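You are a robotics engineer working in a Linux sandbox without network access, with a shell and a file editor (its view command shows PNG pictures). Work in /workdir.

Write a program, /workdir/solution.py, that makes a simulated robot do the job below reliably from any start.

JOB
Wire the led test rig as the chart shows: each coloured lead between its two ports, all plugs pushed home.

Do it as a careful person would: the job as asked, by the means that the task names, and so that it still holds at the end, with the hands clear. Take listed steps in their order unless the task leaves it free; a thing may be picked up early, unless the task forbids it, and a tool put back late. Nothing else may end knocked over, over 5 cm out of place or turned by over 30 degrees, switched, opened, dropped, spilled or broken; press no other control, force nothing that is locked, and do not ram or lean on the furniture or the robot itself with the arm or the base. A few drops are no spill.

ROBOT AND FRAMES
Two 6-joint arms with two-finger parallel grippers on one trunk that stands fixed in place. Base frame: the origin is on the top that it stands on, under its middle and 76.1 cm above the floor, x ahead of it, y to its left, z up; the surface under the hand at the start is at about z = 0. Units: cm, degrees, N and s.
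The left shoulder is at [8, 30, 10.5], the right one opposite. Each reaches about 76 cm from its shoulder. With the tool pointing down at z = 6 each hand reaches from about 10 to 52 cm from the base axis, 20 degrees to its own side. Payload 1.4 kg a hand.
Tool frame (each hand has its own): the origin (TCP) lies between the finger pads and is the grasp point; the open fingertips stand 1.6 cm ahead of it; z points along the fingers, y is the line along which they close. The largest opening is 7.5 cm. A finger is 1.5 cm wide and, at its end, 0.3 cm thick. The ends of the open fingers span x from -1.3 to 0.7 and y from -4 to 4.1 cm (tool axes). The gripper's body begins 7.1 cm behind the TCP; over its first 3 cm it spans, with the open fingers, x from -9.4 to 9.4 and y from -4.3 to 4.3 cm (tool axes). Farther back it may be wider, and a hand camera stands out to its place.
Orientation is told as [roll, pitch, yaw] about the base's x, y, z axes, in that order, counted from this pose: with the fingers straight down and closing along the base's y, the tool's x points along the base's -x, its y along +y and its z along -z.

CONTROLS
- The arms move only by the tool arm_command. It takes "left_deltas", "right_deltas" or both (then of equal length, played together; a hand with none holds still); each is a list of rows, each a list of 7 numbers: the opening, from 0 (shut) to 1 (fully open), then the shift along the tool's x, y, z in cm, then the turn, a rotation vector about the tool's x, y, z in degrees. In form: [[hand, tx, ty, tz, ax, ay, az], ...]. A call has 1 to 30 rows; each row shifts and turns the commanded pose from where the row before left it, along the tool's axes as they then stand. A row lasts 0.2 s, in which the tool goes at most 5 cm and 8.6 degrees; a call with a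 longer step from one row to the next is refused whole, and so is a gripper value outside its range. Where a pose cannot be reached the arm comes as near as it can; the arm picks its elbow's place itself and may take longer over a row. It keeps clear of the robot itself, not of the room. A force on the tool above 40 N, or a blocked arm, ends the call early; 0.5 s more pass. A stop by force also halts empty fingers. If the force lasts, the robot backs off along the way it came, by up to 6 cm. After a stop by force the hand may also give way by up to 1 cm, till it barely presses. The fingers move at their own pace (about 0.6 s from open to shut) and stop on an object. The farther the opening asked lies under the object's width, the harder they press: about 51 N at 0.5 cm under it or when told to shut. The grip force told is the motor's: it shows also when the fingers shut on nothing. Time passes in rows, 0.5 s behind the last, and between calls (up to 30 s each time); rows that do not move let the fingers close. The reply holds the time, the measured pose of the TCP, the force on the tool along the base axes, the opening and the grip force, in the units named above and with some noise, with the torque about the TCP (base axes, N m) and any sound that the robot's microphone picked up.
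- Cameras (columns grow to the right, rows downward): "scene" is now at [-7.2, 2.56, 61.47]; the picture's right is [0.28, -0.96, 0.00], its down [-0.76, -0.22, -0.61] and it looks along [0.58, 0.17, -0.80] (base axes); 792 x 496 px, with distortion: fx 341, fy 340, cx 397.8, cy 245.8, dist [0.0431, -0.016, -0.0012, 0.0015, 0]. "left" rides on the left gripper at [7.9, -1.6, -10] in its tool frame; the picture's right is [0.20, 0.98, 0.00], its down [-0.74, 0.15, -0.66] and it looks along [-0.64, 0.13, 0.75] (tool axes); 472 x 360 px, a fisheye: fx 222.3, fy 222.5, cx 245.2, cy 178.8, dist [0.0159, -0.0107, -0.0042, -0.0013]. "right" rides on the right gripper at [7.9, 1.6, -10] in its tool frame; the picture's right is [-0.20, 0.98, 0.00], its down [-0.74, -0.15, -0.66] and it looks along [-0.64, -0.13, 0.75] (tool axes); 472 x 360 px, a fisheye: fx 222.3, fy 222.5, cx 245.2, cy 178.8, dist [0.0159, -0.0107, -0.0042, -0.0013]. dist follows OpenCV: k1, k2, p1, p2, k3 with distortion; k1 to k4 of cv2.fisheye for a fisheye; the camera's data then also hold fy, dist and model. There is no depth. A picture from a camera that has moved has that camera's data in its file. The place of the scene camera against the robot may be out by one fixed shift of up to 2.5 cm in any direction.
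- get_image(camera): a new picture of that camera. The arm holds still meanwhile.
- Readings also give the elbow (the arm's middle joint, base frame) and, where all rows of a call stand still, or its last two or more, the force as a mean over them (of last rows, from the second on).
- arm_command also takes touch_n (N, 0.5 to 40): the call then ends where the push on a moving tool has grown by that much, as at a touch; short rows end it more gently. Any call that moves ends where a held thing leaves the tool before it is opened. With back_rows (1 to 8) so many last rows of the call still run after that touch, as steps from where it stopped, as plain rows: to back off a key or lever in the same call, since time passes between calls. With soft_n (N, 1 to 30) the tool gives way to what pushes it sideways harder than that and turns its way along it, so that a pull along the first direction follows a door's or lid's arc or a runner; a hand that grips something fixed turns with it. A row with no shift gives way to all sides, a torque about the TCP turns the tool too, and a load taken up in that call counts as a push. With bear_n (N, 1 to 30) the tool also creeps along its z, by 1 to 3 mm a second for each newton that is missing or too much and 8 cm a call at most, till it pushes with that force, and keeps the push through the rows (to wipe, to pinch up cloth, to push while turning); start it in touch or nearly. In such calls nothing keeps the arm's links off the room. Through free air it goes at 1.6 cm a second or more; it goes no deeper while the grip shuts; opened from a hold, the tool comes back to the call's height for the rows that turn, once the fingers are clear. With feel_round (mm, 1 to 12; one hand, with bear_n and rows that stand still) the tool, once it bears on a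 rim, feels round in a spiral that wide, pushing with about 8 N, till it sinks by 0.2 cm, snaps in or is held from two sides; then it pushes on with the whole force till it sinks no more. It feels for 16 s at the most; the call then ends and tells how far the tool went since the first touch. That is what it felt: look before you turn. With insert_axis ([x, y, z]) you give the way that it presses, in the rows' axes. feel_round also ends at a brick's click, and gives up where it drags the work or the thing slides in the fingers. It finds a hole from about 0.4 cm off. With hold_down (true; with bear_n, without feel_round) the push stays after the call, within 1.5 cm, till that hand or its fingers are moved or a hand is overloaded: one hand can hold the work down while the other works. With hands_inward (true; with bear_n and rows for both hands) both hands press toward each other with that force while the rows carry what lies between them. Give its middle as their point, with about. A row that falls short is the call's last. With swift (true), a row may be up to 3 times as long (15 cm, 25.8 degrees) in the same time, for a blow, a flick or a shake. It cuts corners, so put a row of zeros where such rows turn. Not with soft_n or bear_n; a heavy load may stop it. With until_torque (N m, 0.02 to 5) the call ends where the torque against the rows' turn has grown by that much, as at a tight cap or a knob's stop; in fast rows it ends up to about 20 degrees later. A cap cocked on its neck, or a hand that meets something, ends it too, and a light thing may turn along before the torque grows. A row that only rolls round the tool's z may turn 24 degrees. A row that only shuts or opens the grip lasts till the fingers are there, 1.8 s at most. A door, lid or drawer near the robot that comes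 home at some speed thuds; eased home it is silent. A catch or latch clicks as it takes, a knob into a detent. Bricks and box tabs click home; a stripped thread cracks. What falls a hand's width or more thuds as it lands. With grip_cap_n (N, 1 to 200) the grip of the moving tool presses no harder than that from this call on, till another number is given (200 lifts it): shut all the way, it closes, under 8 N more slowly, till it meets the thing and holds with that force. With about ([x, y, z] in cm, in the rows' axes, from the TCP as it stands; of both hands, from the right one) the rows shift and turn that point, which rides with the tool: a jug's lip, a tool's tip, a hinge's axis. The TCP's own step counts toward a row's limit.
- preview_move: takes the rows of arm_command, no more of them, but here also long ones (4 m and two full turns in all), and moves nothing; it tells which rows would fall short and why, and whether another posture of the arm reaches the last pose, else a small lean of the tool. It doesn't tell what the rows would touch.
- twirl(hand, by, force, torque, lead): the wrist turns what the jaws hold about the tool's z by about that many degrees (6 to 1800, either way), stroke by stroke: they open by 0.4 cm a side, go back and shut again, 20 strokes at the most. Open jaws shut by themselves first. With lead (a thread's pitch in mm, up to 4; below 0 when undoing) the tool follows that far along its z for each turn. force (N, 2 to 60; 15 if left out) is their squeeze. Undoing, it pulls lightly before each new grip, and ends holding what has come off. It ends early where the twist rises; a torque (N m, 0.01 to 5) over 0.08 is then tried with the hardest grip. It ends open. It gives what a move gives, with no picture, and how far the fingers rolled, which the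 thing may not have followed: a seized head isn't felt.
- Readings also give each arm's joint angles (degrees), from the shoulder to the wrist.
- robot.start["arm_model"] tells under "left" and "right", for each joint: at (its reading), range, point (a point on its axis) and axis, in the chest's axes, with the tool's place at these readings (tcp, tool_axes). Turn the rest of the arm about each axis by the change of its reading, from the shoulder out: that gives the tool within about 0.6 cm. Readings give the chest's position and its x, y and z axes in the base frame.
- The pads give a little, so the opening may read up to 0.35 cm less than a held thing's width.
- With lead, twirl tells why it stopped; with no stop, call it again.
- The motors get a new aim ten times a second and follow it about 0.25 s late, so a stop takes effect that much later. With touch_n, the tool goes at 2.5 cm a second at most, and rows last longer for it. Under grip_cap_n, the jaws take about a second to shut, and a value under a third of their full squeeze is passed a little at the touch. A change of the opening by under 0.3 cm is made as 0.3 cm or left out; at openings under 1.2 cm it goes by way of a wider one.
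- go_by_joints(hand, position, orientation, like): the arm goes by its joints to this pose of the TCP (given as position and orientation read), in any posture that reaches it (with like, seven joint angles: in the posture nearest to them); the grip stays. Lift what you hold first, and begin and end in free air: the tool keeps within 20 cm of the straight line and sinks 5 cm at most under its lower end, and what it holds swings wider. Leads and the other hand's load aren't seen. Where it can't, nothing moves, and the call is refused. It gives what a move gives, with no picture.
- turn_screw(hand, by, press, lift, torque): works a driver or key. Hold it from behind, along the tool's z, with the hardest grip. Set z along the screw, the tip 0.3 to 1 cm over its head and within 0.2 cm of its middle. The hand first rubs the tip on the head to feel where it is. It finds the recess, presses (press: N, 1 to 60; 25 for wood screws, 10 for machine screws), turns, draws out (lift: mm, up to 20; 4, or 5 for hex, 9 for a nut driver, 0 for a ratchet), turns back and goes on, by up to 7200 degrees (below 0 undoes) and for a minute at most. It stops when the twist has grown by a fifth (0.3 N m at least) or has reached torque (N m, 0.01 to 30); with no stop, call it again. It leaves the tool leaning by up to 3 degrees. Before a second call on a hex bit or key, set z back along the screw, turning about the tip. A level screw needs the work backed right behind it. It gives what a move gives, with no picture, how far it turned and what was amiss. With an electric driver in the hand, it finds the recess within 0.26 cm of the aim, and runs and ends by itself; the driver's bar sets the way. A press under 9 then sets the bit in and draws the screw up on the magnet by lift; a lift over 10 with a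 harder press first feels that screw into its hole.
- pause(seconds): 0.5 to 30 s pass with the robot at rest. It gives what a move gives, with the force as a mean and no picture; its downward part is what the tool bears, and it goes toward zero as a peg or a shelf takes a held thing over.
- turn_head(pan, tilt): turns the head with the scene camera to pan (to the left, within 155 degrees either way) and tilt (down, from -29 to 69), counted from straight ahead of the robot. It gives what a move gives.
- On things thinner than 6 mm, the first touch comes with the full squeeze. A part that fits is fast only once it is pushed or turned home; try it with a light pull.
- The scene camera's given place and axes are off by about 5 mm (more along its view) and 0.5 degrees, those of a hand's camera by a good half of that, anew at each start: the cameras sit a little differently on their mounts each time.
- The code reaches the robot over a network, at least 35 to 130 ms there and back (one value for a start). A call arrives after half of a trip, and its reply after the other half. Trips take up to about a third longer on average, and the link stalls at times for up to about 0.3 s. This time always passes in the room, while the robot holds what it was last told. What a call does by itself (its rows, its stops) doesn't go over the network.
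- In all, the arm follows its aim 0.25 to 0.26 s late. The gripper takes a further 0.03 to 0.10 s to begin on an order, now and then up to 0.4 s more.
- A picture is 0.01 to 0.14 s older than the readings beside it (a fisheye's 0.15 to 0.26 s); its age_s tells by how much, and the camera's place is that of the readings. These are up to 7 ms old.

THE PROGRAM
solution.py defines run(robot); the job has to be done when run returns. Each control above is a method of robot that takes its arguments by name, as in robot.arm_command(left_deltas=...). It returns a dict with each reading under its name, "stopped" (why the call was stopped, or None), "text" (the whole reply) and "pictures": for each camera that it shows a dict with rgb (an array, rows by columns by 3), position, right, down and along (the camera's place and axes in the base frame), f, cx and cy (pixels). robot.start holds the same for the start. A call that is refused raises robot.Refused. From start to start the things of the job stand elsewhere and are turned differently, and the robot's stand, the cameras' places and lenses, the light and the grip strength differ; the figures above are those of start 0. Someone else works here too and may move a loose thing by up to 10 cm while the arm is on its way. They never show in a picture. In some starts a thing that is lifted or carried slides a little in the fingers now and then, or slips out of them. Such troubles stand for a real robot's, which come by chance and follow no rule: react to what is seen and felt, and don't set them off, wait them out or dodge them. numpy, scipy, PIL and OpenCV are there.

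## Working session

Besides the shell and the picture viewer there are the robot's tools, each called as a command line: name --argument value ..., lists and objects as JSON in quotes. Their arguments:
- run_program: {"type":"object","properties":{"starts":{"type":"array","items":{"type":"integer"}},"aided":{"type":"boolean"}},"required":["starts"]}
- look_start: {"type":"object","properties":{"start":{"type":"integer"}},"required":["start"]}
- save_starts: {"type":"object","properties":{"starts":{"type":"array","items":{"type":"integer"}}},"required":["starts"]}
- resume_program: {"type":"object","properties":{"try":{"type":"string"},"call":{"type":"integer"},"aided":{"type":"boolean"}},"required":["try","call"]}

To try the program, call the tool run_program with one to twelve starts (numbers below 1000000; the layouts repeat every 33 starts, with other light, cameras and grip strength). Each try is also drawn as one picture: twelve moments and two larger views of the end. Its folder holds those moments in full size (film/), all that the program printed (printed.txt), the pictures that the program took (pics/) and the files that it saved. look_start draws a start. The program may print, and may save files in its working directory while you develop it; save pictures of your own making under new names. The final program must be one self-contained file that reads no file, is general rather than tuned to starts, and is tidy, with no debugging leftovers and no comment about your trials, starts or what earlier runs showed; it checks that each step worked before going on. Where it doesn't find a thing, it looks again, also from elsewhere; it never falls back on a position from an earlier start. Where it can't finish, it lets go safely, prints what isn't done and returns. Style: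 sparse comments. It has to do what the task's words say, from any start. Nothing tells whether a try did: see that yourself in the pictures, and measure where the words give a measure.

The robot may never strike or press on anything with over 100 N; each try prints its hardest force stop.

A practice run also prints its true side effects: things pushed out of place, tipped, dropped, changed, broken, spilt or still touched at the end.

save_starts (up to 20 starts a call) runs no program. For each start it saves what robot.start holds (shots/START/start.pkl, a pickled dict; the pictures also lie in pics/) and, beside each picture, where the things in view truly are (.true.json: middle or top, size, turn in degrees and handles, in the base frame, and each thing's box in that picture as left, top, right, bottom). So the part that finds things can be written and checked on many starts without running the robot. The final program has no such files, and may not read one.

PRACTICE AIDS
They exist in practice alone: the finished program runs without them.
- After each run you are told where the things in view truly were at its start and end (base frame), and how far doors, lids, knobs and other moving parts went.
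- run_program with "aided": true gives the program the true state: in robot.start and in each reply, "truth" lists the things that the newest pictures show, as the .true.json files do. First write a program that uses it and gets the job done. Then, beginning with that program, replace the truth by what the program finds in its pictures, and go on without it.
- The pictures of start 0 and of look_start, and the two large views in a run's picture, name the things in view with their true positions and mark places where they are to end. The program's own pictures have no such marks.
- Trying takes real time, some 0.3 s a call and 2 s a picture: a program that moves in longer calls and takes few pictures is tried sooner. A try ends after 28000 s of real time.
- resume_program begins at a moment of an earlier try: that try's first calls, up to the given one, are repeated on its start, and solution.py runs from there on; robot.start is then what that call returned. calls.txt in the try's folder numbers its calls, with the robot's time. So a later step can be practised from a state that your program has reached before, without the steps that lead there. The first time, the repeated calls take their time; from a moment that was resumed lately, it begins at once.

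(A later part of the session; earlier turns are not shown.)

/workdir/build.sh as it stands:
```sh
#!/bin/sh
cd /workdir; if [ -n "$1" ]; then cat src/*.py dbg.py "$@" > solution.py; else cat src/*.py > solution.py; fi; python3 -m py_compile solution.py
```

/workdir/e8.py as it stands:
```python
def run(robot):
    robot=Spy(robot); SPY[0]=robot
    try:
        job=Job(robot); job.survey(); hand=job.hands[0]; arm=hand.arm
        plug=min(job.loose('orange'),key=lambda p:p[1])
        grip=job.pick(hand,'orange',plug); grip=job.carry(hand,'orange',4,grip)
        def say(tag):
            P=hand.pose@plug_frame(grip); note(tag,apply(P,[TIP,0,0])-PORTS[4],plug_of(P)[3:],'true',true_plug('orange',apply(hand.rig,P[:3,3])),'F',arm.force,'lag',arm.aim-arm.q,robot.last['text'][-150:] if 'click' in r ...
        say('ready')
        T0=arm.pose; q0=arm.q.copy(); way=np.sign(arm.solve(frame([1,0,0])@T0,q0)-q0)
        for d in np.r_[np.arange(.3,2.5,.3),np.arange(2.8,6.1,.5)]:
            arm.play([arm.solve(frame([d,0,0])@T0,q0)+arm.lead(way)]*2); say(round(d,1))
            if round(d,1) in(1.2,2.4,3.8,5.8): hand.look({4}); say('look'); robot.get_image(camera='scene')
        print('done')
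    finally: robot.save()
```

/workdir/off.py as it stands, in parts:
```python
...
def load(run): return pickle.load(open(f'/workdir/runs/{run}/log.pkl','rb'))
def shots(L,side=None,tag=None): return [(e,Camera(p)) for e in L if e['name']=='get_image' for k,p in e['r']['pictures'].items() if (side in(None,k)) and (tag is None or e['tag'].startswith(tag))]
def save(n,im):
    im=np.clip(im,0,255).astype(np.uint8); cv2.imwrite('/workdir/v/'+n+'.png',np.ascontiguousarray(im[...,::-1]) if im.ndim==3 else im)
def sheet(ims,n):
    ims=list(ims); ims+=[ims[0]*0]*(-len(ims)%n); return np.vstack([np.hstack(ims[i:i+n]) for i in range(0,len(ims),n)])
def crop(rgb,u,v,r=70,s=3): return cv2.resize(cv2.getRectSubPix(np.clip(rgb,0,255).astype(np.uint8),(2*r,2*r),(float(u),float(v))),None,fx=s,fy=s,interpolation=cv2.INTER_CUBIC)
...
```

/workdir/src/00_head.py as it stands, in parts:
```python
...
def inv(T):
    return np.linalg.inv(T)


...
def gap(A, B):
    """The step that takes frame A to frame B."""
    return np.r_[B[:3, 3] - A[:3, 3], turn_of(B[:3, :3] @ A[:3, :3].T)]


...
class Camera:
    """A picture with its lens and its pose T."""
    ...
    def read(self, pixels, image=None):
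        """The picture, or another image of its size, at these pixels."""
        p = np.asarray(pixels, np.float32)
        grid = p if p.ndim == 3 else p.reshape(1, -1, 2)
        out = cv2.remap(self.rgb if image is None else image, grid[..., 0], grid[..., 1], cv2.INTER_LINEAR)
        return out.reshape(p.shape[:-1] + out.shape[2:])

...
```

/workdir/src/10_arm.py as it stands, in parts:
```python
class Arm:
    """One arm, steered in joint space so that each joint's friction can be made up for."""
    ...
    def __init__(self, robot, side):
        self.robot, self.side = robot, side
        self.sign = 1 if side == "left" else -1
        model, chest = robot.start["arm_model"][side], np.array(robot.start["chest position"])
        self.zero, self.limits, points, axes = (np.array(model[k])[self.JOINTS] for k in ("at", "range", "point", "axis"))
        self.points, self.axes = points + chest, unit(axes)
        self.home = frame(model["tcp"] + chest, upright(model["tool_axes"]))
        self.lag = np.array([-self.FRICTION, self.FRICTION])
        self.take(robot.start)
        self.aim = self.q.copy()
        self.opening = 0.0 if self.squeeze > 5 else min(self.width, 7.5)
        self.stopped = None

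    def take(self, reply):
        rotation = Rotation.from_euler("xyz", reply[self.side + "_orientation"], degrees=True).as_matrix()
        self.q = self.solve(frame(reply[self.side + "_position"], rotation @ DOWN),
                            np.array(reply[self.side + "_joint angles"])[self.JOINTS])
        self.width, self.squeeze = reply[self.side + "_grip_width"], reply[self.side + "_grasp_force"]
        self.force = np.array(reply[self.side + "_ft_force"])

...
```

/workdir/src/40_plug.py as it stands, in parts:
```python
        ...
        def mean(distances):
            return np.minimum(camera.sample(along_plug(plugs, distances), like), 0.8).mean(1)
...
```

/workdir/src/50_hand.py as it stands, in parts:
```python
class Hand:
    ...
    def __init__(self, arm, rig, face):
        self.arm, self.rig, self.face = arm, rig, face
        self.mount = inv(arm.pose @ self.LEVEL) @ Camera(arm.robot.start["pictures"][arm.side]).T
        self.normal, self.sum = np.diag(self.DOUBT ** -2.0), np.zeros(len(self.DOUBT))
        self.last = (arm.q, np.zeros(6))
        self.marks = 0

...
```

run_program --starts '[0,7,23,30]' --aided true

```text
start 0: the program ran to its end; ended at 59 s after 54 calls; force stops 0; side effects: rg orange lead b is still touched; picture: runs/011_start0/film.png
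truly, at the start (base frame, cm): black test lead middle [26.9, 41.1, 0.3]; black test plug middle [37.4, 39.5, 0.6], turned -111.0 degrees; black test plug middle [35.8, 35.2, 0.6], turned -111.0 degrees; red test lead middle [22.6, 32.8, 0.3]; red test plug middle [32.8, 29.9, 0.6], turned -119.0 degrees; red test plug middle [30.5, 25.9, 0.6], turned -119.0 degrees; orange test lead middle [25.4, 22.3, 0.3]; orange test plug middle [35.8, 20.0, 0.6], turned -116.0 degrees; orange test plug middle [33.8, 15.8, 0.6], turned -116.0 degrees; blue test lead middle [27.4, 13.3, 0.3]; blue test plug middle [37.5, 10.1, 0.6], turned -120.0 degrees; blue test plug middle [35.2, 6.1, 0.6], turned -120.0 degrees; yellow test lead middle [23.3, 3.3, 0.3]; yellow test plug middle [33.5, 0.6, 0.6], turned -117.0 degrees; yellow test plug middle [31.4, -3.5, 0.6], turned -117.0 degrees; green test lead middle [30.1, -7.0, 0.3]
truly, at the end (base frame, cm): black test lead middle [26.9, 41.1, 0.3]; black test plug middle [37.4, 39.5, 0.6], turned -111.0 degrees; black test plug middle [35.8, 35.2, 0.6], turned -111.0 degrees; red test lead middle [22.6, 32.8, 0.3]; red test plug middle [32.8, 29.9, 0.6], turned -119.0 degrees; red test plug middle [30.5, 25.9, 0.6], turned -119.0 degrees; orange test lead middle [30.9, 19.4, 1.0]; orange test plug middle [40.1, 20.9, 0.7], turned -101.0 degrees; orange test plug middle [42.0, 18.3, 2.1], turned -93.0 degrees; blue test lead middle [27.4, 13.3, 0.3]; blue test plug middle [37.5, 10.1, 0.6], turned -120.0 degrees; blue test plug middle [35.2, 6.1, 0.6], turned -120.0 degrees; yellow test lead middle [23.3, 3.3, 0.3]; yellow test plug middle [33.5, 0.6, 0.6], turned -117.0 degrees; yellow test plug middle [31.4, -3.5, 0.6], turned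 -117.0 degrees; green test lead middle [30.1, -7.0, 0.3]
done

start 7: the program ran to its end; ended at 60 s after 55 calls; force stops 0; side effects: none; picture: runs/011_start7/film.png
truly, at the start (base frame, cm): black test lead middle [29.6, 23.1, 0.3]; black test plug middle [39.9, 25.8, 0.6], turned -87.0 degrees; black test plug middle [40.1, 21.2, 0.6], turned -87.0 degrees; red test lead middle [24.4, 6.8, 0.3]; red test plug middle [31.2, 14.7, 0.6], turned -59.0 degrees; red test plug middle [34.1, 11.1, 0.6], turned -54.0 degrees; orange test lead middle [22.5, 3.1, 0.4]; orange test plug middle [32.8, 5.2, 0.7], turned -90.0 degrees; orange test plug middle [33.0, 0.5, 0.6], turned -93.0 degrees; blue test lead middle [27.8, -7.1, 0.3]; blue test plug middle [38.0, -5.7, 0.6], turned -87.0 degrees; blue test plug middle [38.3, -10.3, 0.6], turned -87.0 degrees; yellow test lead middle [16.5, -10.2, 0.3]; yellow test plug middle [26.4, -6.5, 0.7], turned -83.0 degrees; yellow test plug middle [27.0, -11.1, 0.6], turned -83.0 degrees; green test lead middle [19.2, -22.9, 0.3]
truly, at the end (base frame, cm): black test lead middle [29.6, 23.1, 0.3]; black test plug middle [39.9, 25.8, 0.6], turned -87.0 degrees; black test plug middle [40.1, 21.2, 0.6], turned -87.0 degrees; red test lead middle [24.4, 6.8, 0.3]; red test plug middle [31.2, 14.7, 0.6], turned -59.0 degrees; red test plug middle [34.1, 11.1, 0.6], turned -54.0 degrees; orange test lead middle [22.5, 3.1, 0.4]; orange test plug middle [32.8, 5.2, 0.7], turned -91.0 degrees; orange test plug middle [33.0, 0.4, 0.6], turned -94.0 degrees; blue test lead middle [27.8, -7.1, 0.3]; blue test plug middle [38.0, -5.7, 0.6], turned -87.0 degrees; blue test plug middle [38.3, -10.3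, 0.6], turned -87.0 degrees; yellow test lead middle [16.5, -10.2, 0.3]; yellow test plug middle [26.4, -6.5, 0.7], turned -83.0 degrees; yellow test plug middle [27.0, -11.1, 0.6], turned -83.0 degrees; green test lead middle [19.2, -22.9, 0.3]
done

start 23: the program ran to its end; ended at 54 s after 56 calls; force stops 1, the hardest at 40 N; side effects: none; picture: runs/011_start23/film.png
truly, at the start (base frame, cm): black test lead middle [23.8, 46.2, 0.3]; black test plug middle [34.5, 46.6, 0.6], turned -101.0 degrees; black test plug middle [33.6, 42.0, 0.6], turned -101.0 degrees; red test lead middle [21.4, 27.3, 0.3]; red test plug middle [30.9, 32.0, 0.6], turned -76.0 degrees; red test plug middle [32.0, 27.5, 0.6], turned -76.0 degrees; orange test lead middle [22.6, 20.6, 0.3]; orange test plug middle [32.8, 23.2, 0.6], turned -88.0 degrees; orange test plug middle [33.0, 18.6, 0.6], turned -88.0 degrees; blue test lead middle [23.1, 12.1, 0.3]; blue test plug middle [33.6, 13.8, 0.6], turned -93.0 degrees; blue test plug middle [33.3, 9.2, 0.6], turned -93.0 degrees; yellow test lead middle [16.3, 0.7, 0.3]; yellow test plug middle [26.9, 0.7, 0.6], turned -103.0 degrees; yellow test plug middle [25.9, -3.8, 0.6], turned -103.0 degrees; green test lead middle [15.4, -8.6, 0.3]
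truly, at the end (base frame, cm): black test lead middle [23.8, 46.2, 0.3]; black test plug middle [34.5, 46.6, 0.6], turned -101.0 degrees; black test plug middle [33.6, 42.0, 0.6], turned -101.0 degrees; red test lead middle [21.4, 27.3, 0.3]; red test plug middle [30.9, 32.0, 0.6], turned -76.0 degrees; red test plug middle [32.0, 27.5, 0.6], turned -76.0 degrees; orange test lead middle [22.6, 20.6, 0.3]; orange test plug middle [32.8, 23.2, 0.6], turned -88.0 degrees; orange test plug middle [33.0, 19.2, 0.6], turned -84.0 degrees; blue test lead middle [23.1, 12.1, 0.3]; blue test plug middle [33.6, 13.8, 0.6], turned -93.0 degrees; blue test plug middle [33.3, 9.2, 0.6], turned -93.0 degrees; yellow test lead middle [16.3, 0.7, 0.3]; yellow test plug middle [26.9, 0.7, 0.6], turned -103.0 degrees; yellow test plug middle [25.9, -3.8, 0.6], turned -103.0 degrees; green test lead middle [15.4, -8.6, 0.3]
done

start 30: the program ran to its end; ended at 57 s after 57 calls; force stops 0; side effects: rg orange lead b is still touched; picture: runs/011_start30/film.png
truly, at the start (base frame, cm): black test lead middle [22.3, 24.7, 0.3]; black test plug middle [31.2, 30.5, 0.6], turned -69.0 degrees; black test plug middle [32.8, 26.2, 0.6], turned -69.0 degrees; red test lead middle [21.7, 15.4, 0.3]; red test plug middle [30.3, 21.4, 0.6], turned -68.0 degrees; red test plug middle [32.1, 17.2, 0.6], turned -68.0 degrees; orange test lead middle [28.0, 6.7, 0.3]; orange test plug middle [37.1, 12.0, 0.6], turned -72.0 degrees; orange test plug middle [38.5, 7.7, 0.6], turned -72.0 degrees; blue test lead middle [23.3, -3.6, 0.5]; blue test plug middle [32.3, 0.5, 0.6], turned -80.0 degrees; blue test plug middle [34.4, -2.7, 0.6], turned -77.0 degrees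; yellow test lead middle [22.7, -7.8, 0.3]; yellow test plug middle [34.2, -9.9, 0.6], turned -108.0 degrees; yellow test plug middle [30.3, -13.4, 0.6], turned -104.0 degrees; green test lead middle [19.5, -23.3, 0.3]
truly, at the end (base frame, cm): black test lead middle [22.3, 24.7, 0.3]; black test plug middle [31.2, 30.5, 0.6], turned -69.0 degrees; black test plug middle [32.8, 26.2, 0.6], turned -69.0 degrees; red test lead middle [21.7, 15.4, 0.3]; red test plug middle [30.3, 21.4, 0.6], turned -68.0 degrees; red test plug middle [32.1, 17.2, 0.6], turned -68.0 degrees; orange test lead middle [31.1, 7.6, 0.8]; orange test plug middle [38.8, 13.3, 0.7], turned -75.0 degrees; orange test plug middle [42.4, 8.6, 3.6], turned -84.0 degrees; blue test lead middle [23.3, -3.6, 0.5]; blue test plug middle [32.3, 0.5, 0.6], turned -80.0 degrees; blue test plug middle [34.4, -2.7, 0.6], turned -77.0 degrees; yellow test lead middle [22.7, -7.8, 0.3]; yellow test plug middle [34.2, -9.9, 0.6], turned -108.0 degrees; yellow test plug middle [30.3, -13.4, 0.6], turned -104.0 degrees; green test lead middle [19.5, -23.3, 0.3]
done
```

```bash
cd /workdir && for s in 0 30; do cat runs/011_start$s/notes.txt; done; for s in 7 23; do head -8 runs/011_start$s/notes.txt; done
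cat > pv.py <<'E'
from off import *
# pv.py run n1 n2 ...  : crops round the fingers
st,L=load(sys.argv[1]); ims=[]
for e,c in shots(L):
    if (len(sys.argv)<3 or e['n'] in map(int,sys.argv[2:])) and c.fisheye:
        side=list(e['r']['pictures'])[0]; im=crop(c.rgb[::-1,::-1],228,195,65,2.5)
        cv2.putText(im,str(e['n']),(2,14),0,.5,(255,0,255),1); ims.append(im)
save('b',sheet(ims,min(4,len(ims))))
E
grep -c . runs/011_start7/calls.txt; python3 pv.py 011_start7 19 21 23 24 25 26 27 28 29 30
```

```text
19 t26 pick 2 [-10.83   6.74   0.55 -26.45  -0.18] 0.11 0
21 t28 pick 0 [-10.77   6.57   0.52 -26.83  -0.33] 0.07 0
24 t32 down [-11.97   7.19   2.   -26.6   -0.6 ] [ 1.36 -0.01 -1.46 -0.23  0.27] [ 1.36 -0.01 -1.46 -0.21  0.27] 0. [-10.    3.5  21.2]
26 t34 shut [ 1.36 -0.   -1.46  0.01  0.27] 0. 1.15
28 t38 aim [-2.86 -0.01 -1.08] [-0.29 -0.74] [ 1.36 -0.   -1.46  0.02  0.26] 0. 0
31 t41 aim [-0.89 -0.01 -0.05] [-0.01  0.25] [ 1.37 -0.   -1.46  0.03  0.25] 0. 0
31 t41 ready [-0.89 -0.01 -0.05] [-0.01  0.25] true [40.2 18.5  3.9 -1.  89. ] F [-0.9  0.1  1. ] lag [-0.11  0.06 -0.09 -1.35 -0.17 -0.89] 
32 t43 0.3 [-0.77  0.   -0.17] [0.03 0.25] true [40.3 18.5  3.8 -1.  89. ] F [-3.8 -0.1  0.4] lag [-0.45  1.22 -1.4  -1.02 -0.8  -0.96] 
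33 t44 0.6 [-0.46  0.01 -0.21] [0.05 0.15] true [40.6 18.5  3.8 -1.  89. ] F [-4.6  0.6  0.2] lag [-0.5   1.06 -1.27 -1.16 -0.93 -0.96] 
34 t45 0.9 [-0.25  0.09 -0.34] [0.08 0.05] true [40.8 18.5  3.7 -1.  89. ] F [-3.7  0.4 -0.7] lag [-0.5   1.09 -1.53 -1.06 -1.03 -0.92] 
35 t46 1.2 [ 0.2   0.09 -0.17] [0.22 0.25] true [41.3 18.5  3.8 -1.  89. ] F [-2.8  0.1 -0.6] lag [-0.44  1.04 -1.22 -1.12 -1.08 -0.98] 
36 t46 look [ 0.2   0.09 -0.17] [0.22 0.25] true [41.3 18.5  3.8 -1.  89. ] F [-2.8  0.1 -0.6] lag [-0.44  1.04 -1.22 -1.12 -1.08 -0.98] 
38 t47 1.5 [ 0.55  0.07 -0.09] [0.15 0.25] true [41.6 18.5  3.9 -1.  90. ] F [-4.   0.3 -1.6] lag [-0.38  1.03 -1.02 -1.27 -0.95 -0.92] 
39 t48 1.8 [ 0.87  0.03 -0.1 ] [0.15 0.25] true [42.  18.4  3.9 -1.  90. ] F [-3.6  1.2 -0.6] lag [-0.44  0.95 -0.96 -1.26 -0.99 -0.97] 
40 t49 2.1 [ 0.95 -0.01 -0.27] [-0.05 -0.05] true [42.  18.4  3.7 -1.  89. ] F [-4.9  1.8 -0.5] lag [-0.54  1.08 -1.29 -1.33 -0.84 -0.96] 
41 t50 2.4 [ 0.94 -0.04 -0.47] [-0.45 -0.75] true [42.  18.4  3.6 -2.  88. ] F [-6.8  1.   0.4] lag [-0.53  1.16 -1.42 -1.9  -0.39 -0.78] 
42 t50 look [ 0.94 -0.04 -0.47] [-0.45 -0.75] true [42.  18.4  3.6 -2.  88. ] F [-6.8  1.   0.4] lag [-0.53  1.16 -1.42 -1.9  -0.39 -0.78] 
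44 t52 2.8 [ 0.96 -0.09 -0.75] [-0.62 -1.45] true [42.  18.3  3.4 -2.  88. ] F [-7.3  1.1 -1. ] lag [-0.76  1.2  -1.68 -2.41 -0.34 -0.89] 
45 t53 3.3 [ 0.98 -0.08 -1.  ] [-0.95 -2.55] true [42.  18.3  3.2 -2.  87. ] F [-8.1  0.7  0. ] lag [-0.78  1.33 -1.71 -3.55  0.09 -0.8 ] 
46 t54 3.8 [ 1.   -0.12 -1.38] [-1.13 -3.65] true [42.  18.3  2.9 -2.  86. ] F [-8.8  1.8  0.5] lag [-0.98  1.23 -1.84 -4.44  0.25 -0.94] 
47 t54 look [ 1.   -0.12 -1.38] [-1.13 -3.65] true [42.  18.3  2.9 -2.  86. ] F [-8.8  1.8  0.5] lag [-0.98  1.23 -1.84 -4.44  0.25 -0.94] 
49 t55 4.3 [ 1.01 -0.12 -1.7 ] [-1.43 -4.55] true [42.  18.3  2.6 -3.  85. ] F [-10.9   1.    0.5] lag [-1.03  1.38 -2.27 -5.01  0.62 -0.88] 
50 t56 4.8 [ 1.01 -0.13 -2.01] [-1.5  -5.64] true [42.  18.3  2.4 -3.  83. ] F [-11.9  -0.3   1.4] lag [-1.21  1.35 -2.32 -6.07  0.71 -1.06] 
51 t57 5.3 [ 1.05 -0.13 -2.32] [-1.73 -6.74] true [42.  18.2  2.1 -3.  82. ] F [-11.1   2.    0.3] lag [-1.27  1.29 -2.38 -7.01  1.01 -1.03] 
52 t58 5.8 [ 0.99 -0.09 -2.41] [-1.83 -7.44] true [42.  18.3  2.1 -3.  82. ] F [-16.5   0.4   1.3] lag [-1.38  1.88 -2.9  -7.78  1.17 -1.13] 
53 t58 look [ 0.99 -0.09 -2.41] [-1.83 -7.44] true [42.  18.3  2.1 -3.  82. ] F [-16.5   0.4   1.3] lag [-1.38  1.88 -2.9  -7.78  1.17 -1.13] 
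19 t25 pick 2 [-5.36  9.29  0.61 16.84  0.07] 0.13 0
21 t27 pick 0 [-5.37  9.47  0.62 16.76  0.15] 0.01 0
24 t30 down [-6.69  9.33  1.89 16.36 -0.29] [ 1.31 -0.27 -1.26  0.41  0.43] [ 1.31 -0.27 -1.26  0.43  0.42] 0. [-4.6 -1.5 10.8]
26 t31 shut [ 1.31 -0.   -1.26  0.01  0.42] 0. 1.15
28 t34 aim [-2.9   0.24 -0.94] [-0.21 -0.58] [ 1.31 -0.   -1.25  0.02  0.41] 0. 0
34 t40 aim [-0.83 -0.06  0.02] [0.03 0.6 ] [ 1.31 -0.   -1.25  0.03  0.4 ] 0. 0
34 t40 ready [-0.83 -0.06  0.02] [0.03 0.6 ] true [39.8  8.4  4.2  9.  91. ] F [ 0.1 -0.5  0.5] lag [ 0.02  0.01  0.   -1.36  1.22  0.03] 
35 t41 0.3 [-0.8  -0.05 -0.2 ] [-0.05  0.4 ] true [39.9  8.4  4.   9.  91. ] F [-3.3  2.7 -0.2] lag [-0.62  0.97 -1.33 -1.35 -0.79 -0.8 ] 
36 t42 0.6 [-0.44 -0.03 -0.11] [0.05 0.5 ] true [40.2  8.4  4.1  9.  91. ] F [-4.1  3.  -0.8] lag [-0.57  1.   -1.21 -1.42 -0.87 -0.8 ] 
37 t43 0.9 [-0.18  0.02 -0.08] [0.02 0.4 ] true [40.5  8.5  4.1  9.  91. ] F [-3.4  2.3  0.5] lag [-0.54  1.1  -1.18 -1.65 -0.83 -0.74] 
38 t44 1.2 [ 0.1   0.09 -0.24] [-0.06  0.21] true [40.8  8.5  4.   9.  91. ] F [-2.9  2.9 -0.6] lag [-0.45  0.97 -1.28 -1.61 -0.74 -0.6 ] 
39 t44 look [ 0.1   0.09 -0.24] [-0.06  0.21] true [40.8  8.5  4.   9.  91. ] F [-2.9  2.9 -0.6] lag [-0.45  0.97 -1.28 -1.61 -0.74 -0.6 ] 
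41 t46 1.5 [ 0.4   0.08 -0.23] [0.04 0.21] true [41.1  8.5  4.   9.  91. ] F [-3.8  1.8 -0.2] lag [-0.49  0.92 -1.19 -1.71 -0.81 -0.73] 
42 t47 1.8 [ 0.65  0.16 -0.24] [0.04 0.21] true [41.3  8.6  4.   9.  91. ] F [-3.2  2.2 -1.7] lag [-0.44  1.11 -1.43 -1.62 -0.79 -0.68] 
43 t48 2.1 [ 0.95  0.16 -0.23] [0.14 0.21] true [41.7  8.6  4.   9.  91. ] F [-3.8  1.9 -0.4] lag [-0.46  1.08 -1.37 -1.71 -0.86 -0.79] 
44 t49 2.4 [ 1.29  0.11 -0.19] [0.08 0.31] true [42.   8.5  4.   9.  91. ] F [-4.4  2.7 -0.7] lag [-0.46  1.08 -1.36 -1.57 -0.83 -0.72] 
45 t49 look [ 1.29  0.11 -0.19] [0.08 0.31] true [42.   8.5  4.   9.  91. ] F [-4.4  2.7 -0.7] lag [-0.46  1.08 -1.36 -1.57 -0.83 -0.72] 
47 t50 2.8 [ 1.57 -0.03 -0.27] [-0.12  0.11] true [42.2  8.4  4.   9.  91. ] F [-4.6  3.3 -0.8] lag [-0.65  1.   -1.34 -1.69 -0.72 -0.79] 
48 t51 3.3 [ 1.62  0.01 -0.29] [-0.59 -0.29] true [42.3  8.4  4.   8.  91. ] F [-7.4  3.3  1.1] lag [-0.88  1.63 -1.91 -2.1  -0.49 -0.63] 
49 t52 3.8 [ 1.69  0.04 -0.29] [-0.81 -1.09] true [42.3  8.5  4.   8.  90. ] F [-11.    4.2   3.5] lag [-1.16  1.82 -1.61 -3.55 -0.43 -0.75] 
50 t52 look [ 1.69  0.04 -0.29] [-0.81 -1.09] true [42.3  8.5  4.   8.  90. ] F [-11.    4.2   3.5] lag [-1.16  1.82 -1.61 -3.55 -0.43 -0.75] 
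52 t54 4.3 [ 1.73  0.1  -0.3 ] [-1.08 -1.79] true [42.3  8.5  4.   8.  90. ] F [-12.1   3.3   3.2] lag [-1.31  2.3  -1.78 -4.53 -0.13 -0.79] 
53 t55 4.8 [ 1.75  0.09 -0.47] [-1.43 -2.88] true [42.4  8.5  3.9  8.  92. ] F [-13.4   2.8   5.1] lag [-1.51  2.32 -1.57 -5.87  0.26 -0.84] 
54 t56 5.3 [ 1.81  0.16 -0.8 ] [-1.87 -3.77] true [42.4  8.5  3.8  7.  96. ] F [-12.8   2.2   4.8] lag [-1.61  2.37 -1.95 -6.39  0.63 -0.62] 
55 t57 5.8 [ 1.84  0.22 -1.15] [-2.08 -4.77] true [ 42.4   8.6   3.6   6.  100. ] F [-13.9   4.1   4.8] lag [-1.73  2.34 -2.21 -7.1   0.96 -0.69] 
56 t57 look [ 1.84  0.22 -1.15] [-2.08 -4.77] true [ 42.4   8.6   3.6   6.  100. ] F [-13.9   4.1   4.8] lag [-1.73  2.34 -2.21 -7.1   0.96 -0.69] 
19 t27 pick 2 [-11.83   7.04   0.64   1.31   0.05] 0.02 0
21 t29 pick 0 [-11.64   7.25   0.66   1.51   0.05] 0.01 0
24 t33 down [-12.95   7.43   2.14   1.04   0.01] [ 1.3  -0.23 -1.47  0.47  0.03] [ 1.3  -0.23 -1.47  0.49  0.03] 0. [-5.4  0.  13.9]
26 t35 shut [ 1.3  -0.   -1.47 -0.01  0.03] 0. 0.
28 t38 aim [-2.53  0.29 -0.83] [ 0.55 -0.38] [ 1.3  -0.   -1.47 -0.    0.02] 0. 0
32 t42 aim [-1.    0.03 -0.01] [ 0.09 -0.08] [ 1.3  -0.   -1.47  0.    0.01] 0. 0
32 t42 ready [-1.    0.03 -0.01] [ 0.09 -0.08] true [32.8  5.2  0.7 -1.  89. ] F [-1.3  1.1 -0.5] lag [-0.08 -0.06  0.09  0.96 -0.18 -0.8 ] 
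33 t44 0.3 [-0.52 -0.14  0.29] [0.13 0.31] true [32.8  5.2  0.7 -1.  89. ] F [-2.5  2.6 -1.2] lag [-0.44  0.94 -0.45 -1.08 -0.86 -0.74] 
19 t24 pick 2 [-6.72  8.66  0.6   3.5   0.12] 0.09 0
21 t26 pick 0 [-6.37  8.48  0.54  3.64 -0.13] 0.01 0
25 t30 down [-7.5   8.46  2.07  3.49  0.3 ] [ 1.12 -0.06 -1.53  0.15 -0.43] [ 1.12 -0.06 -1.53  0.15 -0.42] 0. [-8.4  2.  15.9]
27 t31 shut [ 1.12 -0.   -1.53 -0.02 -0.45] 0. 0.
29 t34 aim [-2.56  0.21 -0.86] [ 0.55 -0.06] [ 1.12 -0.   -1.53 -0.01 -0.46] 0. 0
33 t37 aim [-0.65  0.02  0.01] [0.07 0.53] [ 1.12 -0.   -1.53 -0.   -0.47] 0. 0
33 t37 ready [-0.65  0.02  0.01] [0.07 0.53] true [33.  19.2  0.6  6.  90. ] F [ 0.  -0.7  0.1] lag [-0.08  0.02 -0.03  1.1  -1.14 -0.83] 
34 t39 0.3 [-0.57  0.21 -0.27] [0.13 0.03] true [33.  19.2  0.6  6.  90. ] F [-3.3  1.  -0.2] lag [-0.1   1.03 -1.25 -1.77 -0.77 -0.74] 
55
```

```bash
cd /workdir && python3 - <<'E'
p='/workdir/src/50_hand.py'; s=open(p).read()
s=s.replace('inv(arm.pose @ self.LEVEL) @ Camera(arm.robot.start["pictures"][arm.side]).T','inv(self.LEVEL) @ arm.mount')
open(p,'w').write(s)
p='/workdir/src/10_arm.py'; s=open(p).read()
s=s.replace('''        self.aim = self.q.copy()
        self.opening''','''        self.aim = self.q.copy()
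        self.mount = inv(self.pose) @ Camera(robot.start["pictures"][side]).T
        self.opening''')
open(p,'w').write(s)
E
cat > t3.py <<'E'
from off import *
class R: pass
for s in(0,7,30):
  st,L=load(f'010_start{s}'); r=R(); r.start=st
  for side in('left','right'):
    a=Arm(r,side); G=[]
    for e,c in shots(L,side):
        a.take([x for x in L if x['n']<e['n'] and x['name']=='arm_command'][-1]['r']); G.append(gap(a.mount,inv(a.pose)@c.T))
    print(a.mount[:3,3],np.mean(G,0),np.std(G,0))
E
python3 t3.py; ./build.sh e8.py
```

```text
[  7.9   -1.65 -10.07] [-0.04 -0.01  0.02  0.01 -0.09 -0.04] [0.05 0.02 0.04 0.06 0.14 0.08]
[ 7.8   1.64 -9.97] [ 0.04 -0.02  0.01  0.05 -0.   -0.03] [0.02 0.02 0.03 0.1  0.14 0.11]
[  7.84  -1.69 -10.04] [-0.01  0.01  0.02  0.   -0.1   0.02] [0.03 0.04 0.05 0.09 0.15 0.12]
[  7.84   1.71 -10.  ] [-0.   -0.02  0.05  0.01 -0.02  0.07] [0.04 0.04 0.05 0.11 0.25 0.17]
[  7.82  -1.56 -10.07] [-0.02 -0.04  0.05 -0.06 -0.02 -0.03] [0.04 0.03 0.05 0.08 0.11 0.12]
[ 7.94  1.59 -9.97] [-0.    0.01 -0.06 -0.01 -0.07  0.  ] [0.03 0.02 0.03 0.08 0.11 0.12]
```

run_program --starts '[0,7,23,30]' --aided true

```text
start 0: the program ran to its end; ended at 66 s after 63 calls; force stops 0; side effects: rg orange lead b is still touched; picture: runs/012_start0/film.png
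truly, at the start (base frame, cm): black test lead middle [26.9, 41.1, 0.3]; black test plug middle [37.4, 39.5, 0.6], turned -111.0 degrees; black test plug middle [35.8, 35.2, 0.6], turned -111.0 degrees; red test lead middle [22.6, 32.8, 0.3]; red test plug middle [32.8, 29.9, 0.6], turned -119.0 degrees; red test plug middle [30.5, 25.9, 0.6], turned -119.0 degrees; orange test lead middle [25.4, 22.3, 0.3]; orange test plug middle [35.8, 20.0, 0.6], turned -116.0 degrees; orange test plug middle [33.8, 15.8, 0.6], turned -116.0 degrees; blue test lead middle [27.4, 13.3, 0.3]; blue test plug middle [37.5, 10.1, 0.6], turned -120.0 degrees; blue test plug middle [35.2, 6.1, 0.6], turned -120.0 degrees; yellow test lead middle [23.3, 3.3, 0.3]; yellow test plug middle [33.5, 0.6, 0.6], turned -117.0 degrees; yellow test plug middle [31.4, -3.5, 0.6], turned -117.0 degrees; green test lead middle [30.1, -7.0, 0.3]
truly, at the end (base frame, cm): black test lead middle [26.9, 41.1, 0.3]; black test plug middle [37.4, 39.5, 0.6], turned -111.0 degrees; black test plug middle [35.8, 35.2, 0.6], turned -111.0 degrees; red test lead middle [22.6, 32.8, 0.3]; red test plug middle [32.8, 29.9, 0.6], turned -119.0 degrees; red test plug middle [30.5, 25.9, 0.6], turned -119.0 degrees; orange test lead middle [31.0, 19.9, 0.6]; orange test plug middle [40.3, 20.7, 0.7], turned -104.0 degrees; orange test plug middle [42.0, 18.4, 1.0], turned -96.0 degrees; blue test lead middle [27.4, 13.3, 0.3]; blue test plug middle [37.5, 10.1, 0.6], turned -120.0 degrees; blue test plug middle [35.2, 6.1, 0.6], turned -120.0 degrees; yellow test lead middle [23.3, 3.3, 0.3]; yellow test plug middle [33.5, 0.6, 0.6], turned -117.0 degrees; yellow test plug middle [31.4, -3.5, 0.6], turned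 -117.0 degrees; green test lead middle [30.1, -7.0, 0.3]
done

start 7: the program ran to its end; ended at 65 s after 59 calls; force stops 0; side effects: rg orange lead b is still touched; picture: runs/012_start7/film.png
truly, at the start (base frame, cm): black test lead middle [29.6, 23.1, 0.3]; black test plug middle [39.9, 25.8, 0.6], turned -87.0 degrees; black test plug middle [40.1, 21.2, 0.6], turned -87.0 degrees; red test lead middle [24.4, 6.8, 0.3]; red test plug middle [31.2, 14.7, 0.6], turned -59.0 degrees; red test plug middle [34.1, 11.1, 0.6], turned -54.0 degrees; orange test lead middle [22.5, 3.1, 0.4]; orange test plug middle [32.8, 5.2, 0.7], turned -90.0 degrees; orange test plug middle [33.0, 0.5, 0.6], turned -93.0 degrees; blue test lead middle [27.8, -7.1, 0.3]; blue test plug middle [38.0, -5.7, 0.6], turned -87.0 degrees; blue test plug middle [38.3, -10.3, 0.6], turned -87.0 degrees; yellow test lead middle [16.5, -10.2, 0.3]; yellow test plug middle [26.4, -6.5, 0.7], turned -83.0 degrees; yellow test plug middle [27.0, -11.1, 0.6], turned -83.0 degrees; green test lead middle [19.2, -22.9, 0.3]
truly, at the end (base frame, cm): black test lead middle [29.6, 23.1, 0.3]; black test plug middle [39.9, 25.8, 0.6], turned -87.0 degrees; black test plug middle [40.1, 21.2, 0.6], turned -87.0 degrees; red test lead middle [24.4, 6.8, 0.3]; red test plug middle [31.2, 14.7, 0.6], turned -58.0 degrees; red test plug middle [34.2, 11.1, 0.7], turned -53.0 degrees; orange test lead middle [31.4, 3.6, 1.5]; orange test plug middle [38.8, 9.7, 0.7], turned -72.0 degrees; orange test plug middle [42.9, 3.9, 4.1], turned -93.0 degrees; blue test lead middle [27.8, -7.1, 0.3]; blue test plug middle [38.0, -5.7, 0.6], turned -87.0 degrees; blue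 test plug middle [38.3, -10.3, 0.6], turned -87.0 degrees; yellow test lead middle [16.5, -10.2, 0.3]; yellow test plug middle [26.4, -6.5, 0.7], turned -83.0 degrees; yellow test plug middle [27.0, -11.1, 0.6], turned -83.0 degrees; green test lead middle [19.2, -22.9, 0.3]
done

start 23: the program ran to its end; ended at 58 s after 58 calls; force stops 1, the hardest at 40 N; side effects: rg orange lead b is still touched; picture: runs/012_start23/film.png
truly, at the start (base frame, cm): black test lead middle [23.8, 46.2, 0.3]; black test plug middle [34.5, 46.6, 0.6], turned -101.0 degrees; black test plug middle [33.6, 42.0, 0.6], turned -101.0 degrees; red test lead middle [21.4, 27.3, 0.3]; red test plug middle [30.9, 32.0, 0.6], turned -76.0 degrees; red test plug middle [32.0, 27.5, 0.6], turned -76.0 degrees; orange test lead middle [22.6, 20.6, 0.3]; orange test plug middle [32.8, 23.2, 0.6], turned -88.0 degrees; orange test plug middle [33.0, 18.6, 0.6], turned -88.0 degrees; blue test lead middle [23.1, 12.1, 0.3]; blue test plug middle [33.6, 13.8, 0.6], turned -93.0 degrees; blue test plug middle [33.3, 9.2, 0.6], turned -93.0 degrees; yellow test lead middle [16.3, 0.7, 0.3]; yellow test plug middle [26.9, 0.7, 0.6], turned -103.0 degrees; yellow test plug middle [25.9, -3.8, 0.6], turned -103.0 degrees; green test lead middle [15.4, -8.6, 0.3]
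truly, at the end (base frame, cm): black test lead middle [23.8, 46.2, 0.3]; black test plug middle [34.5, 46.6, 0.6], turned -101.0 degrees; black test plug middle [33.6, 42.0, 0.6], turned -101.0 degrees; red test lead middle [21.4, 27.3, 0.3]; red test plug middle [30.9, 32.0, 0.6], turned -76.0 degrees; red test plug middle [32.0, 27.5, 0.6], turned -76.0 degrees; orange test lead middle [26.5, 19.8, 0.3]; orange test plug middle [34.8, 24.1, 0.7], turned -86.0 degrees; orange test plug middle [37.6, 18.9, 2.4], turned -95.0 degrees; blue test lead middle [23.1, 12.1, 0.3]; blue test plug middle [33.6, 13.8, 0.6], turned -93.0 degrees; blue test plug middle [33.3, 9.2, 0.6], turned -93.0 degrees; yellow test lead middle [16.3, 0.7, 0.3]; yellow test plug middle [26.9, 0.7, 0.6], turned -103.0 degrees; yellow test plug middle [25.9, -3.8, 0.6], turned -103.0 degrees; green test lead middle [15.4, -8.6, 0.3]
done

start 30: the program ran to its end; ended at 70 s after 69 calls; force stops 0; side effects: rg orange lead b is still touched; picture: runs/012_start30/film.png
truly, at the start (base frame, cm): black test lead middle [22.3, 24.7, 0.3]; black test plug middle [31.2, 30.5, 0.6], turned -69.0 degrees; black test plug middle [32.8, 26.2, 0.6], turned -69.0 degrees; red test lead middle [21.7, 15.4, 0.3]; red test plug middle [30.3, 21.4, 0.6], turned -68.0 degrees; red test plug middle [32.1, 17.2, 0.6], turned -68.0 degrees; orange test lead middle [28.0, 6.7, 0.3]; orange test plug middle [37.1, 12.0, 0.6], turned -72.0 degrees; orange test plug middle [38.5, 7.7, 0.6], turned -72.0 degrees; blue test lead middle [23.3, -3.6, 0.5]; blue test plug middle [32.3, 0.5, 0.6], turned -80.0 degrees; blue test plug middle [34.4, -2.7, 0.6], turned -77.0 degrees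; yellow test lead middle [22.7, -7.8, 0.3]; yellow test plug middle [34.2, -9.9, 0.6], turned -108.0 degrees; yellow test plug middle [30.3, -13.4, 0.6], turned -104.0 degrees; green test lead middle [19.5, -23.3, 0.3]
truly, at the end (base frame, cm): black test lead middle [22.3, 24.7, 0.3]; black test plug middle [31.2, 30.5, 0.6], turned -69.0 degrees; black test plug middle [32.8, 26.2, 0.6], turned -69.0 degrees; red test lead middle [21.7, 15.4, 0.3]; red test plug middle [30.3, 21.4, 0.6], turned -68.0 degrees; red test plug middle [32.1, 17.2, 0.6], turned -68.0 degrees; orange test lead middle [30.8, 9.2, 1.4]; orange test plug middle [39.3, 13.4, 0.7], turned -85.0 degrees; orange test plug middle [42.1, 9.0, 3.9], turned -93.0 degrees; blue test lead middle [23.3, -3.6, 0.5]; blue test plug middle [32.3, 0.5, 0.6], turned -80.0 degrees; blue test plug middle [34.4, -2.7, 0.6], turned -77.0 degrees; yellow test lead middle [22.7, -7.8, 0.3]; yellow test plug middle [34.2, -9.9, 0.6], turned -108.0 degrees; yellow test plug middle [30.3, -13.4, 0.6], turned -104.0 degrees; green test lead middle [19.5, -23.3, 0.3]
done
```

```bash
cd /workdir && for s in 0 7 23 30; do head -n 10 runs/012_start$s/notes.txt | grep -v ' 0\.[369] \['| cut -c1-150; echo; done; grep -v look runs/012_start7/notes.txt | tail -16 | cut -d' ' -f3-;  grep -v look runs/012_start30/notes.txt | tail -16 | cut -d' ' -f3-
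cat > pv.py <<'E'
from off import *
# pv.py run n1 n2 ...  : crops round the fingers
ims=[]
for run in sys.argv[1].split(','):
  st,L=load(run)
  for e,c in shots(L):
    if c.fisheye and (str(e['n']) in sys.argv[2:] or any(n[0] in sys.argv[2:] for n in e.get('notes',[]))):
        side=list(e['r']['pictures'])[0]; im=crop(c.rgb[::-1,::-1],228,200,55,2.5)
        cv2.putText(im,str(e['n']),(2,14),0,.5,(255,0,255),1); ims.append(im)
save('b',sheet(ims,min(5,len(ims))))
E
python3 pv.py 012_start0,012_start7 pick down shut aim
```

```text
19 t27 pick 2 [-11.03   7.47   0.59 -24.94  -0.7 ] 0.6 34
21 t29 pick 0 [-10.9    7.43   0.56 -25.55  -1.  ] 0.57 34
25 t33 down [-12.06   7.98   1.6  -25.8   -0.79] [ 1.3  -0.   -1.02  0.25 -0.21] [ 1.42  0.01 -1.    0.63 -0.3 ] 0.56 [-6.6  2.9 12.9]
27 t35 shut [ 1.42 -0.27 -0.97  0.28 -0.95] 0.46 1.15
29 t38 aim [-2.87  0.27 -1.33] [-0.32 -4.45] [ 1.43 -0.22 -1.08  0.62 -4.61] 0.43 25
33 t42 aim [-0.48 -0.05  0.14] [0.55 1.09] [ 1.47 -0.24 -1.05  1.2  -4.54] 0.47 26
37 t45 aim [-0.66  0.17 -0.19] [ 0.87 -1.28] [ 1.5  -0.21 -1.1   2.07 -6.4 ] 0.47 28
40 t48 aim [-0.44  0.07 -0.02] [ 0.75 -1.18] [ 1.51 -0.21 -1.11  2.52 -6.66] 0.49 28
40 t48 ready [-0.44  0.07 -0.02] [ 0.75 -1.18] true [41.  18.7  4.3 -2.  96. ] F [0.4 1.  0.4] lag [-0.04 -0.03  0.08 -1.74  0.04 -0.76] 

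19 t28 pick 2 [-11.94   7.06   0.59  -3.17  -0.41] 0.62 31
21 t30 pick 0 [-11.79   7.07   0.56  -2.64  -0.93] 0.59 28
24 t33 down [-12.92   7.22   1.5   -3.1   -0.29] [ 1.14 -0.1  -0.94  0.45 -0.64] [ 1.26 -0.08 -0.91  1.74 -1.07] 0.59 [-3.5  1.2  8.6]
26 t35 shut [ 1.26  0.04 -0.92 -0.44 -0.75] 0.39 1.15
28 t38 aim [-2.73  0.4  -0.96] [ 0.49 -2.13] [ 1.25  0.06 -0.95 -0.44 -2.78] 0.41 27
33 t43 aim [-0.86 -0.05  0.14] [-0.03  1.18] [ 1.26  0.07 -0.95 -0.41 -1.64] 0.43 28
36 t46 aim [-0.55  0.02 -0.03] [-0.69  0.38] [ 1.26  0.07 -0.96 -0.64 -1.61] 0.44 26
36 t46 ready [-0.55  0.02 -0.03] [-0.69  0.38] true [41.   3.8  4.1  0.  93. ] F [ 0.6 -1.3  0.5] lag [-0.01  0.01 -0.01 -0.03 -0.76  0.2 ] 

19 t26 pick 2 [-6.97 10.11  0.63  1.9  -0.62] 0.59 29
21 t28 pick 0 [-6.89 10.11  0.57  1.41 -1.18] 0.53 20
25 t32 down [-7.79 10.16  1.91  1.87  0.06] [ 0.9  -0.09 -1.34 -0.46 -1.24] [ 0.95 -0.07 -1.34 -1.23 -0.96] 0.45 [-1.6  0.6  3.3]
27 t33 shut [ 0.85  0.24 -1.27  1.34 -1.51] 0.41 1.15
29 t36 aim [-2.76  0.18 -1.15] [ 1.06 -4.86] [ 0.82  0.22 -1.3   1.71 -5.49] 0.42 25
32 t39 aim [-0.74  0.05 -0.1 ] [ 0.58 -1.46] [ 0.79  0.25 -1.35  2.39 -7.1 ] 0.4 28
35 t41 aim [-0.65 -0.03  0.03] [ 0.65 -1.15] [ 0.78  0.23 -1.32  2.88 -7.04] 0.43 28
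35 t41 ready [-0.65 -0.03  0.03] [ 0.65 -1.15] true [36.3 18.6  4.2 -2.  96. ] F [ 1.2 -0.6 -0.1] lag [-0.07 -0.01 -0.   -0.22 -1.07 -0.87] 

19 t27 pick 2 [-6.35  9.06  0.56 17.63 -0.4 ] 0.54 20
21 t29 pick 0 [-6.3   9.05  0.53 17.72 -0.71] 0.55 14
25 t32 down [-7.32  8.83  1.68 17.7   0.43] [ 1.03 -0.1  -1.16  0.01 -1.14] [ 1.07 -0.11 -1.13  0.19 -1.49] 0.49 [-1.4  0.4  7.2]
27 t34 shut [ 0.88  0.25 -1.04 -0.64 -2.38] 0.43 1.15
29 t37 aim [-3.07  0.03 -1.08] [-0.63 -1.65] [ 0.84  0.24 -1.09 -0.69 -3.33] 0.38 24
35 t43 aim [-0.64 -0.24  0.07] [-0.09  1.41] [ 0.83  0.22 -1.08 -0.47 -3.05] 0.4 24
40 t47 aim [-0.63 -0.16 -0.01] [-0.84  1.27] [ 0.81  0.19 -1.07 -0.73 -2.78] 0.4 24
42 t49 aim [-0.62 -0.13  0.03] [-0.96  1.41] [ 0.79  0.17 -1.05 -1.22 -2.8 ] 0.42 24
46 t53 ready [-0.7  -0.01 -0.02] [-0.09  1.36] true [41.3  8.9  4.   1.  95. ] F [ 0.9 -0.1  0.4] lag [-0.02  0.03 -0.03 -1.27  0.09  0.75] 

ready [-0.55  0.02 -0.03] [-0.69  0.38] true [41.   3.8  4.1  0.  93. ] F [ 0.6 -1.3  0.5] lag [-0.01  0.01 -0.01 -0.03 -0.76  0.2 ] 
0.3 [-0.47  0.14 -0.08] [-0.52  0.28] true [41.   3.8  4.1  0.  93. ] F [-3.6  3.7 -0.8] lag [-0.49  1.18 -1.22 -1.46 -0.96 -1.08] 
0.6 [-0.19  0.2  -0.12] [-0.68  0.17] true [41.3  3.9  4.1 -1.  92. ] F [-3.4  3.  -0.3] lag [-0.4   1.24 -1.33 -1.47 -0.85 -0.83] 
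0.9 [ 0.03  0.27 -0.15] [-0.88  0.06] true [41.5  3.9  4.1 -1.  92. ] F [-3.2  2.9  0.4] lag [-0.32  1.48 -1.66 -1.34 -0.63 -0.6 ] 
1.2 [ 0.36  0.21 -0.15] [-0.78  0.16] true [41.9  3.9  4.1 -1.  92. ] F [-3.5  3.1 -0.3] lag [-0.41  1.33 -1.53 -1.31 -0.8  -0.73] 
1.5 [ 0.64  0.04 -0.17] [-0.98  0.01] true [42.1  3.8  4.  -1.  92. ] F [-3.4  4.2  0.5] lag [-0.39  1.09 -1.27 -1.46 -0.62 -0.72] 
1.8 [ 0.74  0.05 -0.23] [-1.11 -0.09] true [42.3  3.8  3.9 -1.  92. ] F [-4.9  3.3 -1.4] lag [-0.55  1.3  -1.61 -1.47 -0.62 -0.75] 
2.1 [ 0.84  0.09 -0.24] [-1.41 -0.3 ] true [42.4  3.8  3.9 -1.  92. ] F [-6.   3.9 -0.1] lag [-0.66  1.56 -1.85 -1.71 -0.53 -0.56] 
2.4 [ 0.91  0.08 -0.26] [-1.57 -0.61] true [42.4  3.8  3.9 -1.  92. ] F [-8.2  4.2  2. ] lag [-0.82  1.72 -1.88 -2.18 -0.45 -0.62] 
2.8 [ 0.93  0.06 -0.26] [-1.93 -1.26] true [42.5  3.9  3.9 -1.  91. ] F [-9.3  5.1  2.2] lag [-1.02  1.86 -1.65 -3.28 -0.34 -0.56] 
3.3 [ 1.27  0.08 -0.27] [-2.06 -1.57] true [42.8  3.9  4.  -2.  91. ] F [-10.2   4.9   2.8] lag [-1.05  2.01 -1.66 -3.68 -0.18 -0.55] 
3.8 [ 1.32  0.11 -0.29] [-2.39 -2.17] true [42.8  3.9  4.  -2.  90. ] F [-11.3   4.8   4.4] lag [-1.32  2.41 -1.84 -4.57 -0.01 -0.57] 
4.3 [ 1.31  0.04 -0.3 ] [-2.84 -3.02] true [42.8  3.9  4.  -2.  89. ] F [-14.8   5.    4.8] lag [-1.54  2.81 -1.99 -5.5   0.3  -0.56] 
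4.8 [ 1.34  0.02 -0.33] [-3.09 -3.82] true [42.8  3.9  4.  -2.  89. ] F [-13.9   5.5   6.5] lag [-1.86  2.97 -1.78 -6.8   0.43 -0.7 ] 
5.3 [ 1.37  0.04 -0.36] [-3.38 -4.62] true [42.9  3.9  4.1 -3.  88. ] F [-16.4   5.7   8.1] lag [-2.08  3.26 -1.78 -7.91  0.72 -0.77] 
5.8 [ 1.4   0.06 -0.4 ] [-3.66 -5.51] true [42.9  3.9  4.1 -3.  88. ] F [-17.3   6.2   9.3] lag [-2.27  3.49 -1.66 -9.14  1.06 -0.84] 
ready [-0.7  -0.01 -0.02] [-0.09  1.36] true [41.3  8.9  4.   1.  95. ] F [ 0.9 -0.1  0.4] lag [-0.02  0.03 -0.03 -1.27  0.09  0.75] 
0.3 [-0.6   0.13 -0.09] [0.05 1.29] true [41.3  8.9  3.9  1.  95. ] F [-3.1  1.7  0. ] lag [-0.52  1.18 -1.27 -1.35 -1.17 -0.84] 
0.6 [-0.47  0.14 -0.27] [-0.02  1.02] true [41.5  8.9  3.7  1.  95. ] F [-4.3  2.6 -0.9] lag [-0.66  1.13 -1.45 -1.49 -1.19 -0.94] 
0.9 [-0.12  0.14 -0.22] [0.01 1.11] true [41.8  8.9  3.8  1.  95. ] F [-4.5  1.8 -1. ] lag [-0.6   1.16 -1.44 -1.4  -1.17 -0.92] 
1.2 [ 0.09  0.18 -0.33] [-0.12  0.94] true [42.   9.   3.7  1.  94. ] F [-3.8  1.9 -0.1] lag [-0.6   1.17 -1.62 -1.4  -1.06 -0.82] 
1.5 [ 0.04  0.05 -0.35] [-0.49  0.81] true [42.   8.9  3.7  1.  94. ] F [-7.4  2.9  0.9] lag [-0.85  1.47 -1.93 -1.48 -0.83 -0.65] 
1.8 [ 0.05  0.06 -0.35] [-0.76  0.55] true [42.   8.9  3.7  0.  94. ] F [-8.2  3.6  1.7] lag [-1.04  1.84 -2.2  -1.88 -0.78 -0.6 ] 
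2.1 [ 0.04  0.1  -0.37] [-0.83  0.01] true [42.   8.9  3.7  0.  93. ] F [-10.1   2.6   3.1] lag [-1.3   1.96 -1.98 -3.01 -0.92 -0.76] 
2.4 [ 0.06  0.11 -0.37] [-1.1  -0.45] true [42.   8.9  3.7  0.  93. ] F [-11.8   3.    4.4] lag [-1.45  2.23 -2.02 -3.73 -0.76 -0.71] 
2.8 [ 0.05  0.04 -0.32] [-1.65 -1.11] true [42.   8.9  3.7 -1.  92. ] F [-13.8   4.3   5. ] lag [-1.64  2.63 -2.09 -4.62 -0.55 -0.63] 
3.3 [ 0.08  0.05 -0.33] [-1.91 -2.03] true [42.   8.9  3.8 -1.  92. ] F [-15.8   4.6   6.6] lag [-1.96  2.83 -1.76 -6.27 -0.49 -0.74] 
3.8 [ 0.12  0.08 -0.39] [-2.36 -2.97] true [42.   8.9  3.8 -2.  91. ] F [-16.8   4.4   8.9] lag [-2.1   3.13 -1.71 -7.52 -0.07 -0.6 ] 
4.3 [ 0.04  0.04 -0.38] [-2.77 -3.75] true [42.   8.9  3.8 -2.  90. ] F [-19.7   4.5   9.9] lag [-2.34  3.61 -1.98 -8.4   0.15 -0.62] 
4.8 [ 0.05  0.05 -0.36] [-3.16 -4.78] true [42.   9.   3.9 -2.  89. ] F [-20.6   4.6  11.3] lag [ -2.57   3.84  -1.65 -10.04   0.43  -0.56] 
5.3 [ 0.07  0.07 -0.39] [-3.44 -5.66] true [42.1  9.   3.9 -3.  88. ] F [-22.9   5.2  13.6] lag [ -2.73   4.19  -1.68 -11.21   0.78  -0.61] 
5.8 [ 0.09  0.12 -0.41] [-3.75 -6.51] true [42.1  9.   3.9 -3.  88. ] F [-23.1   4.9  14. ] lag [ -2.88   4.55  -1.76 -12.33   1.09  -0.56] 
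```

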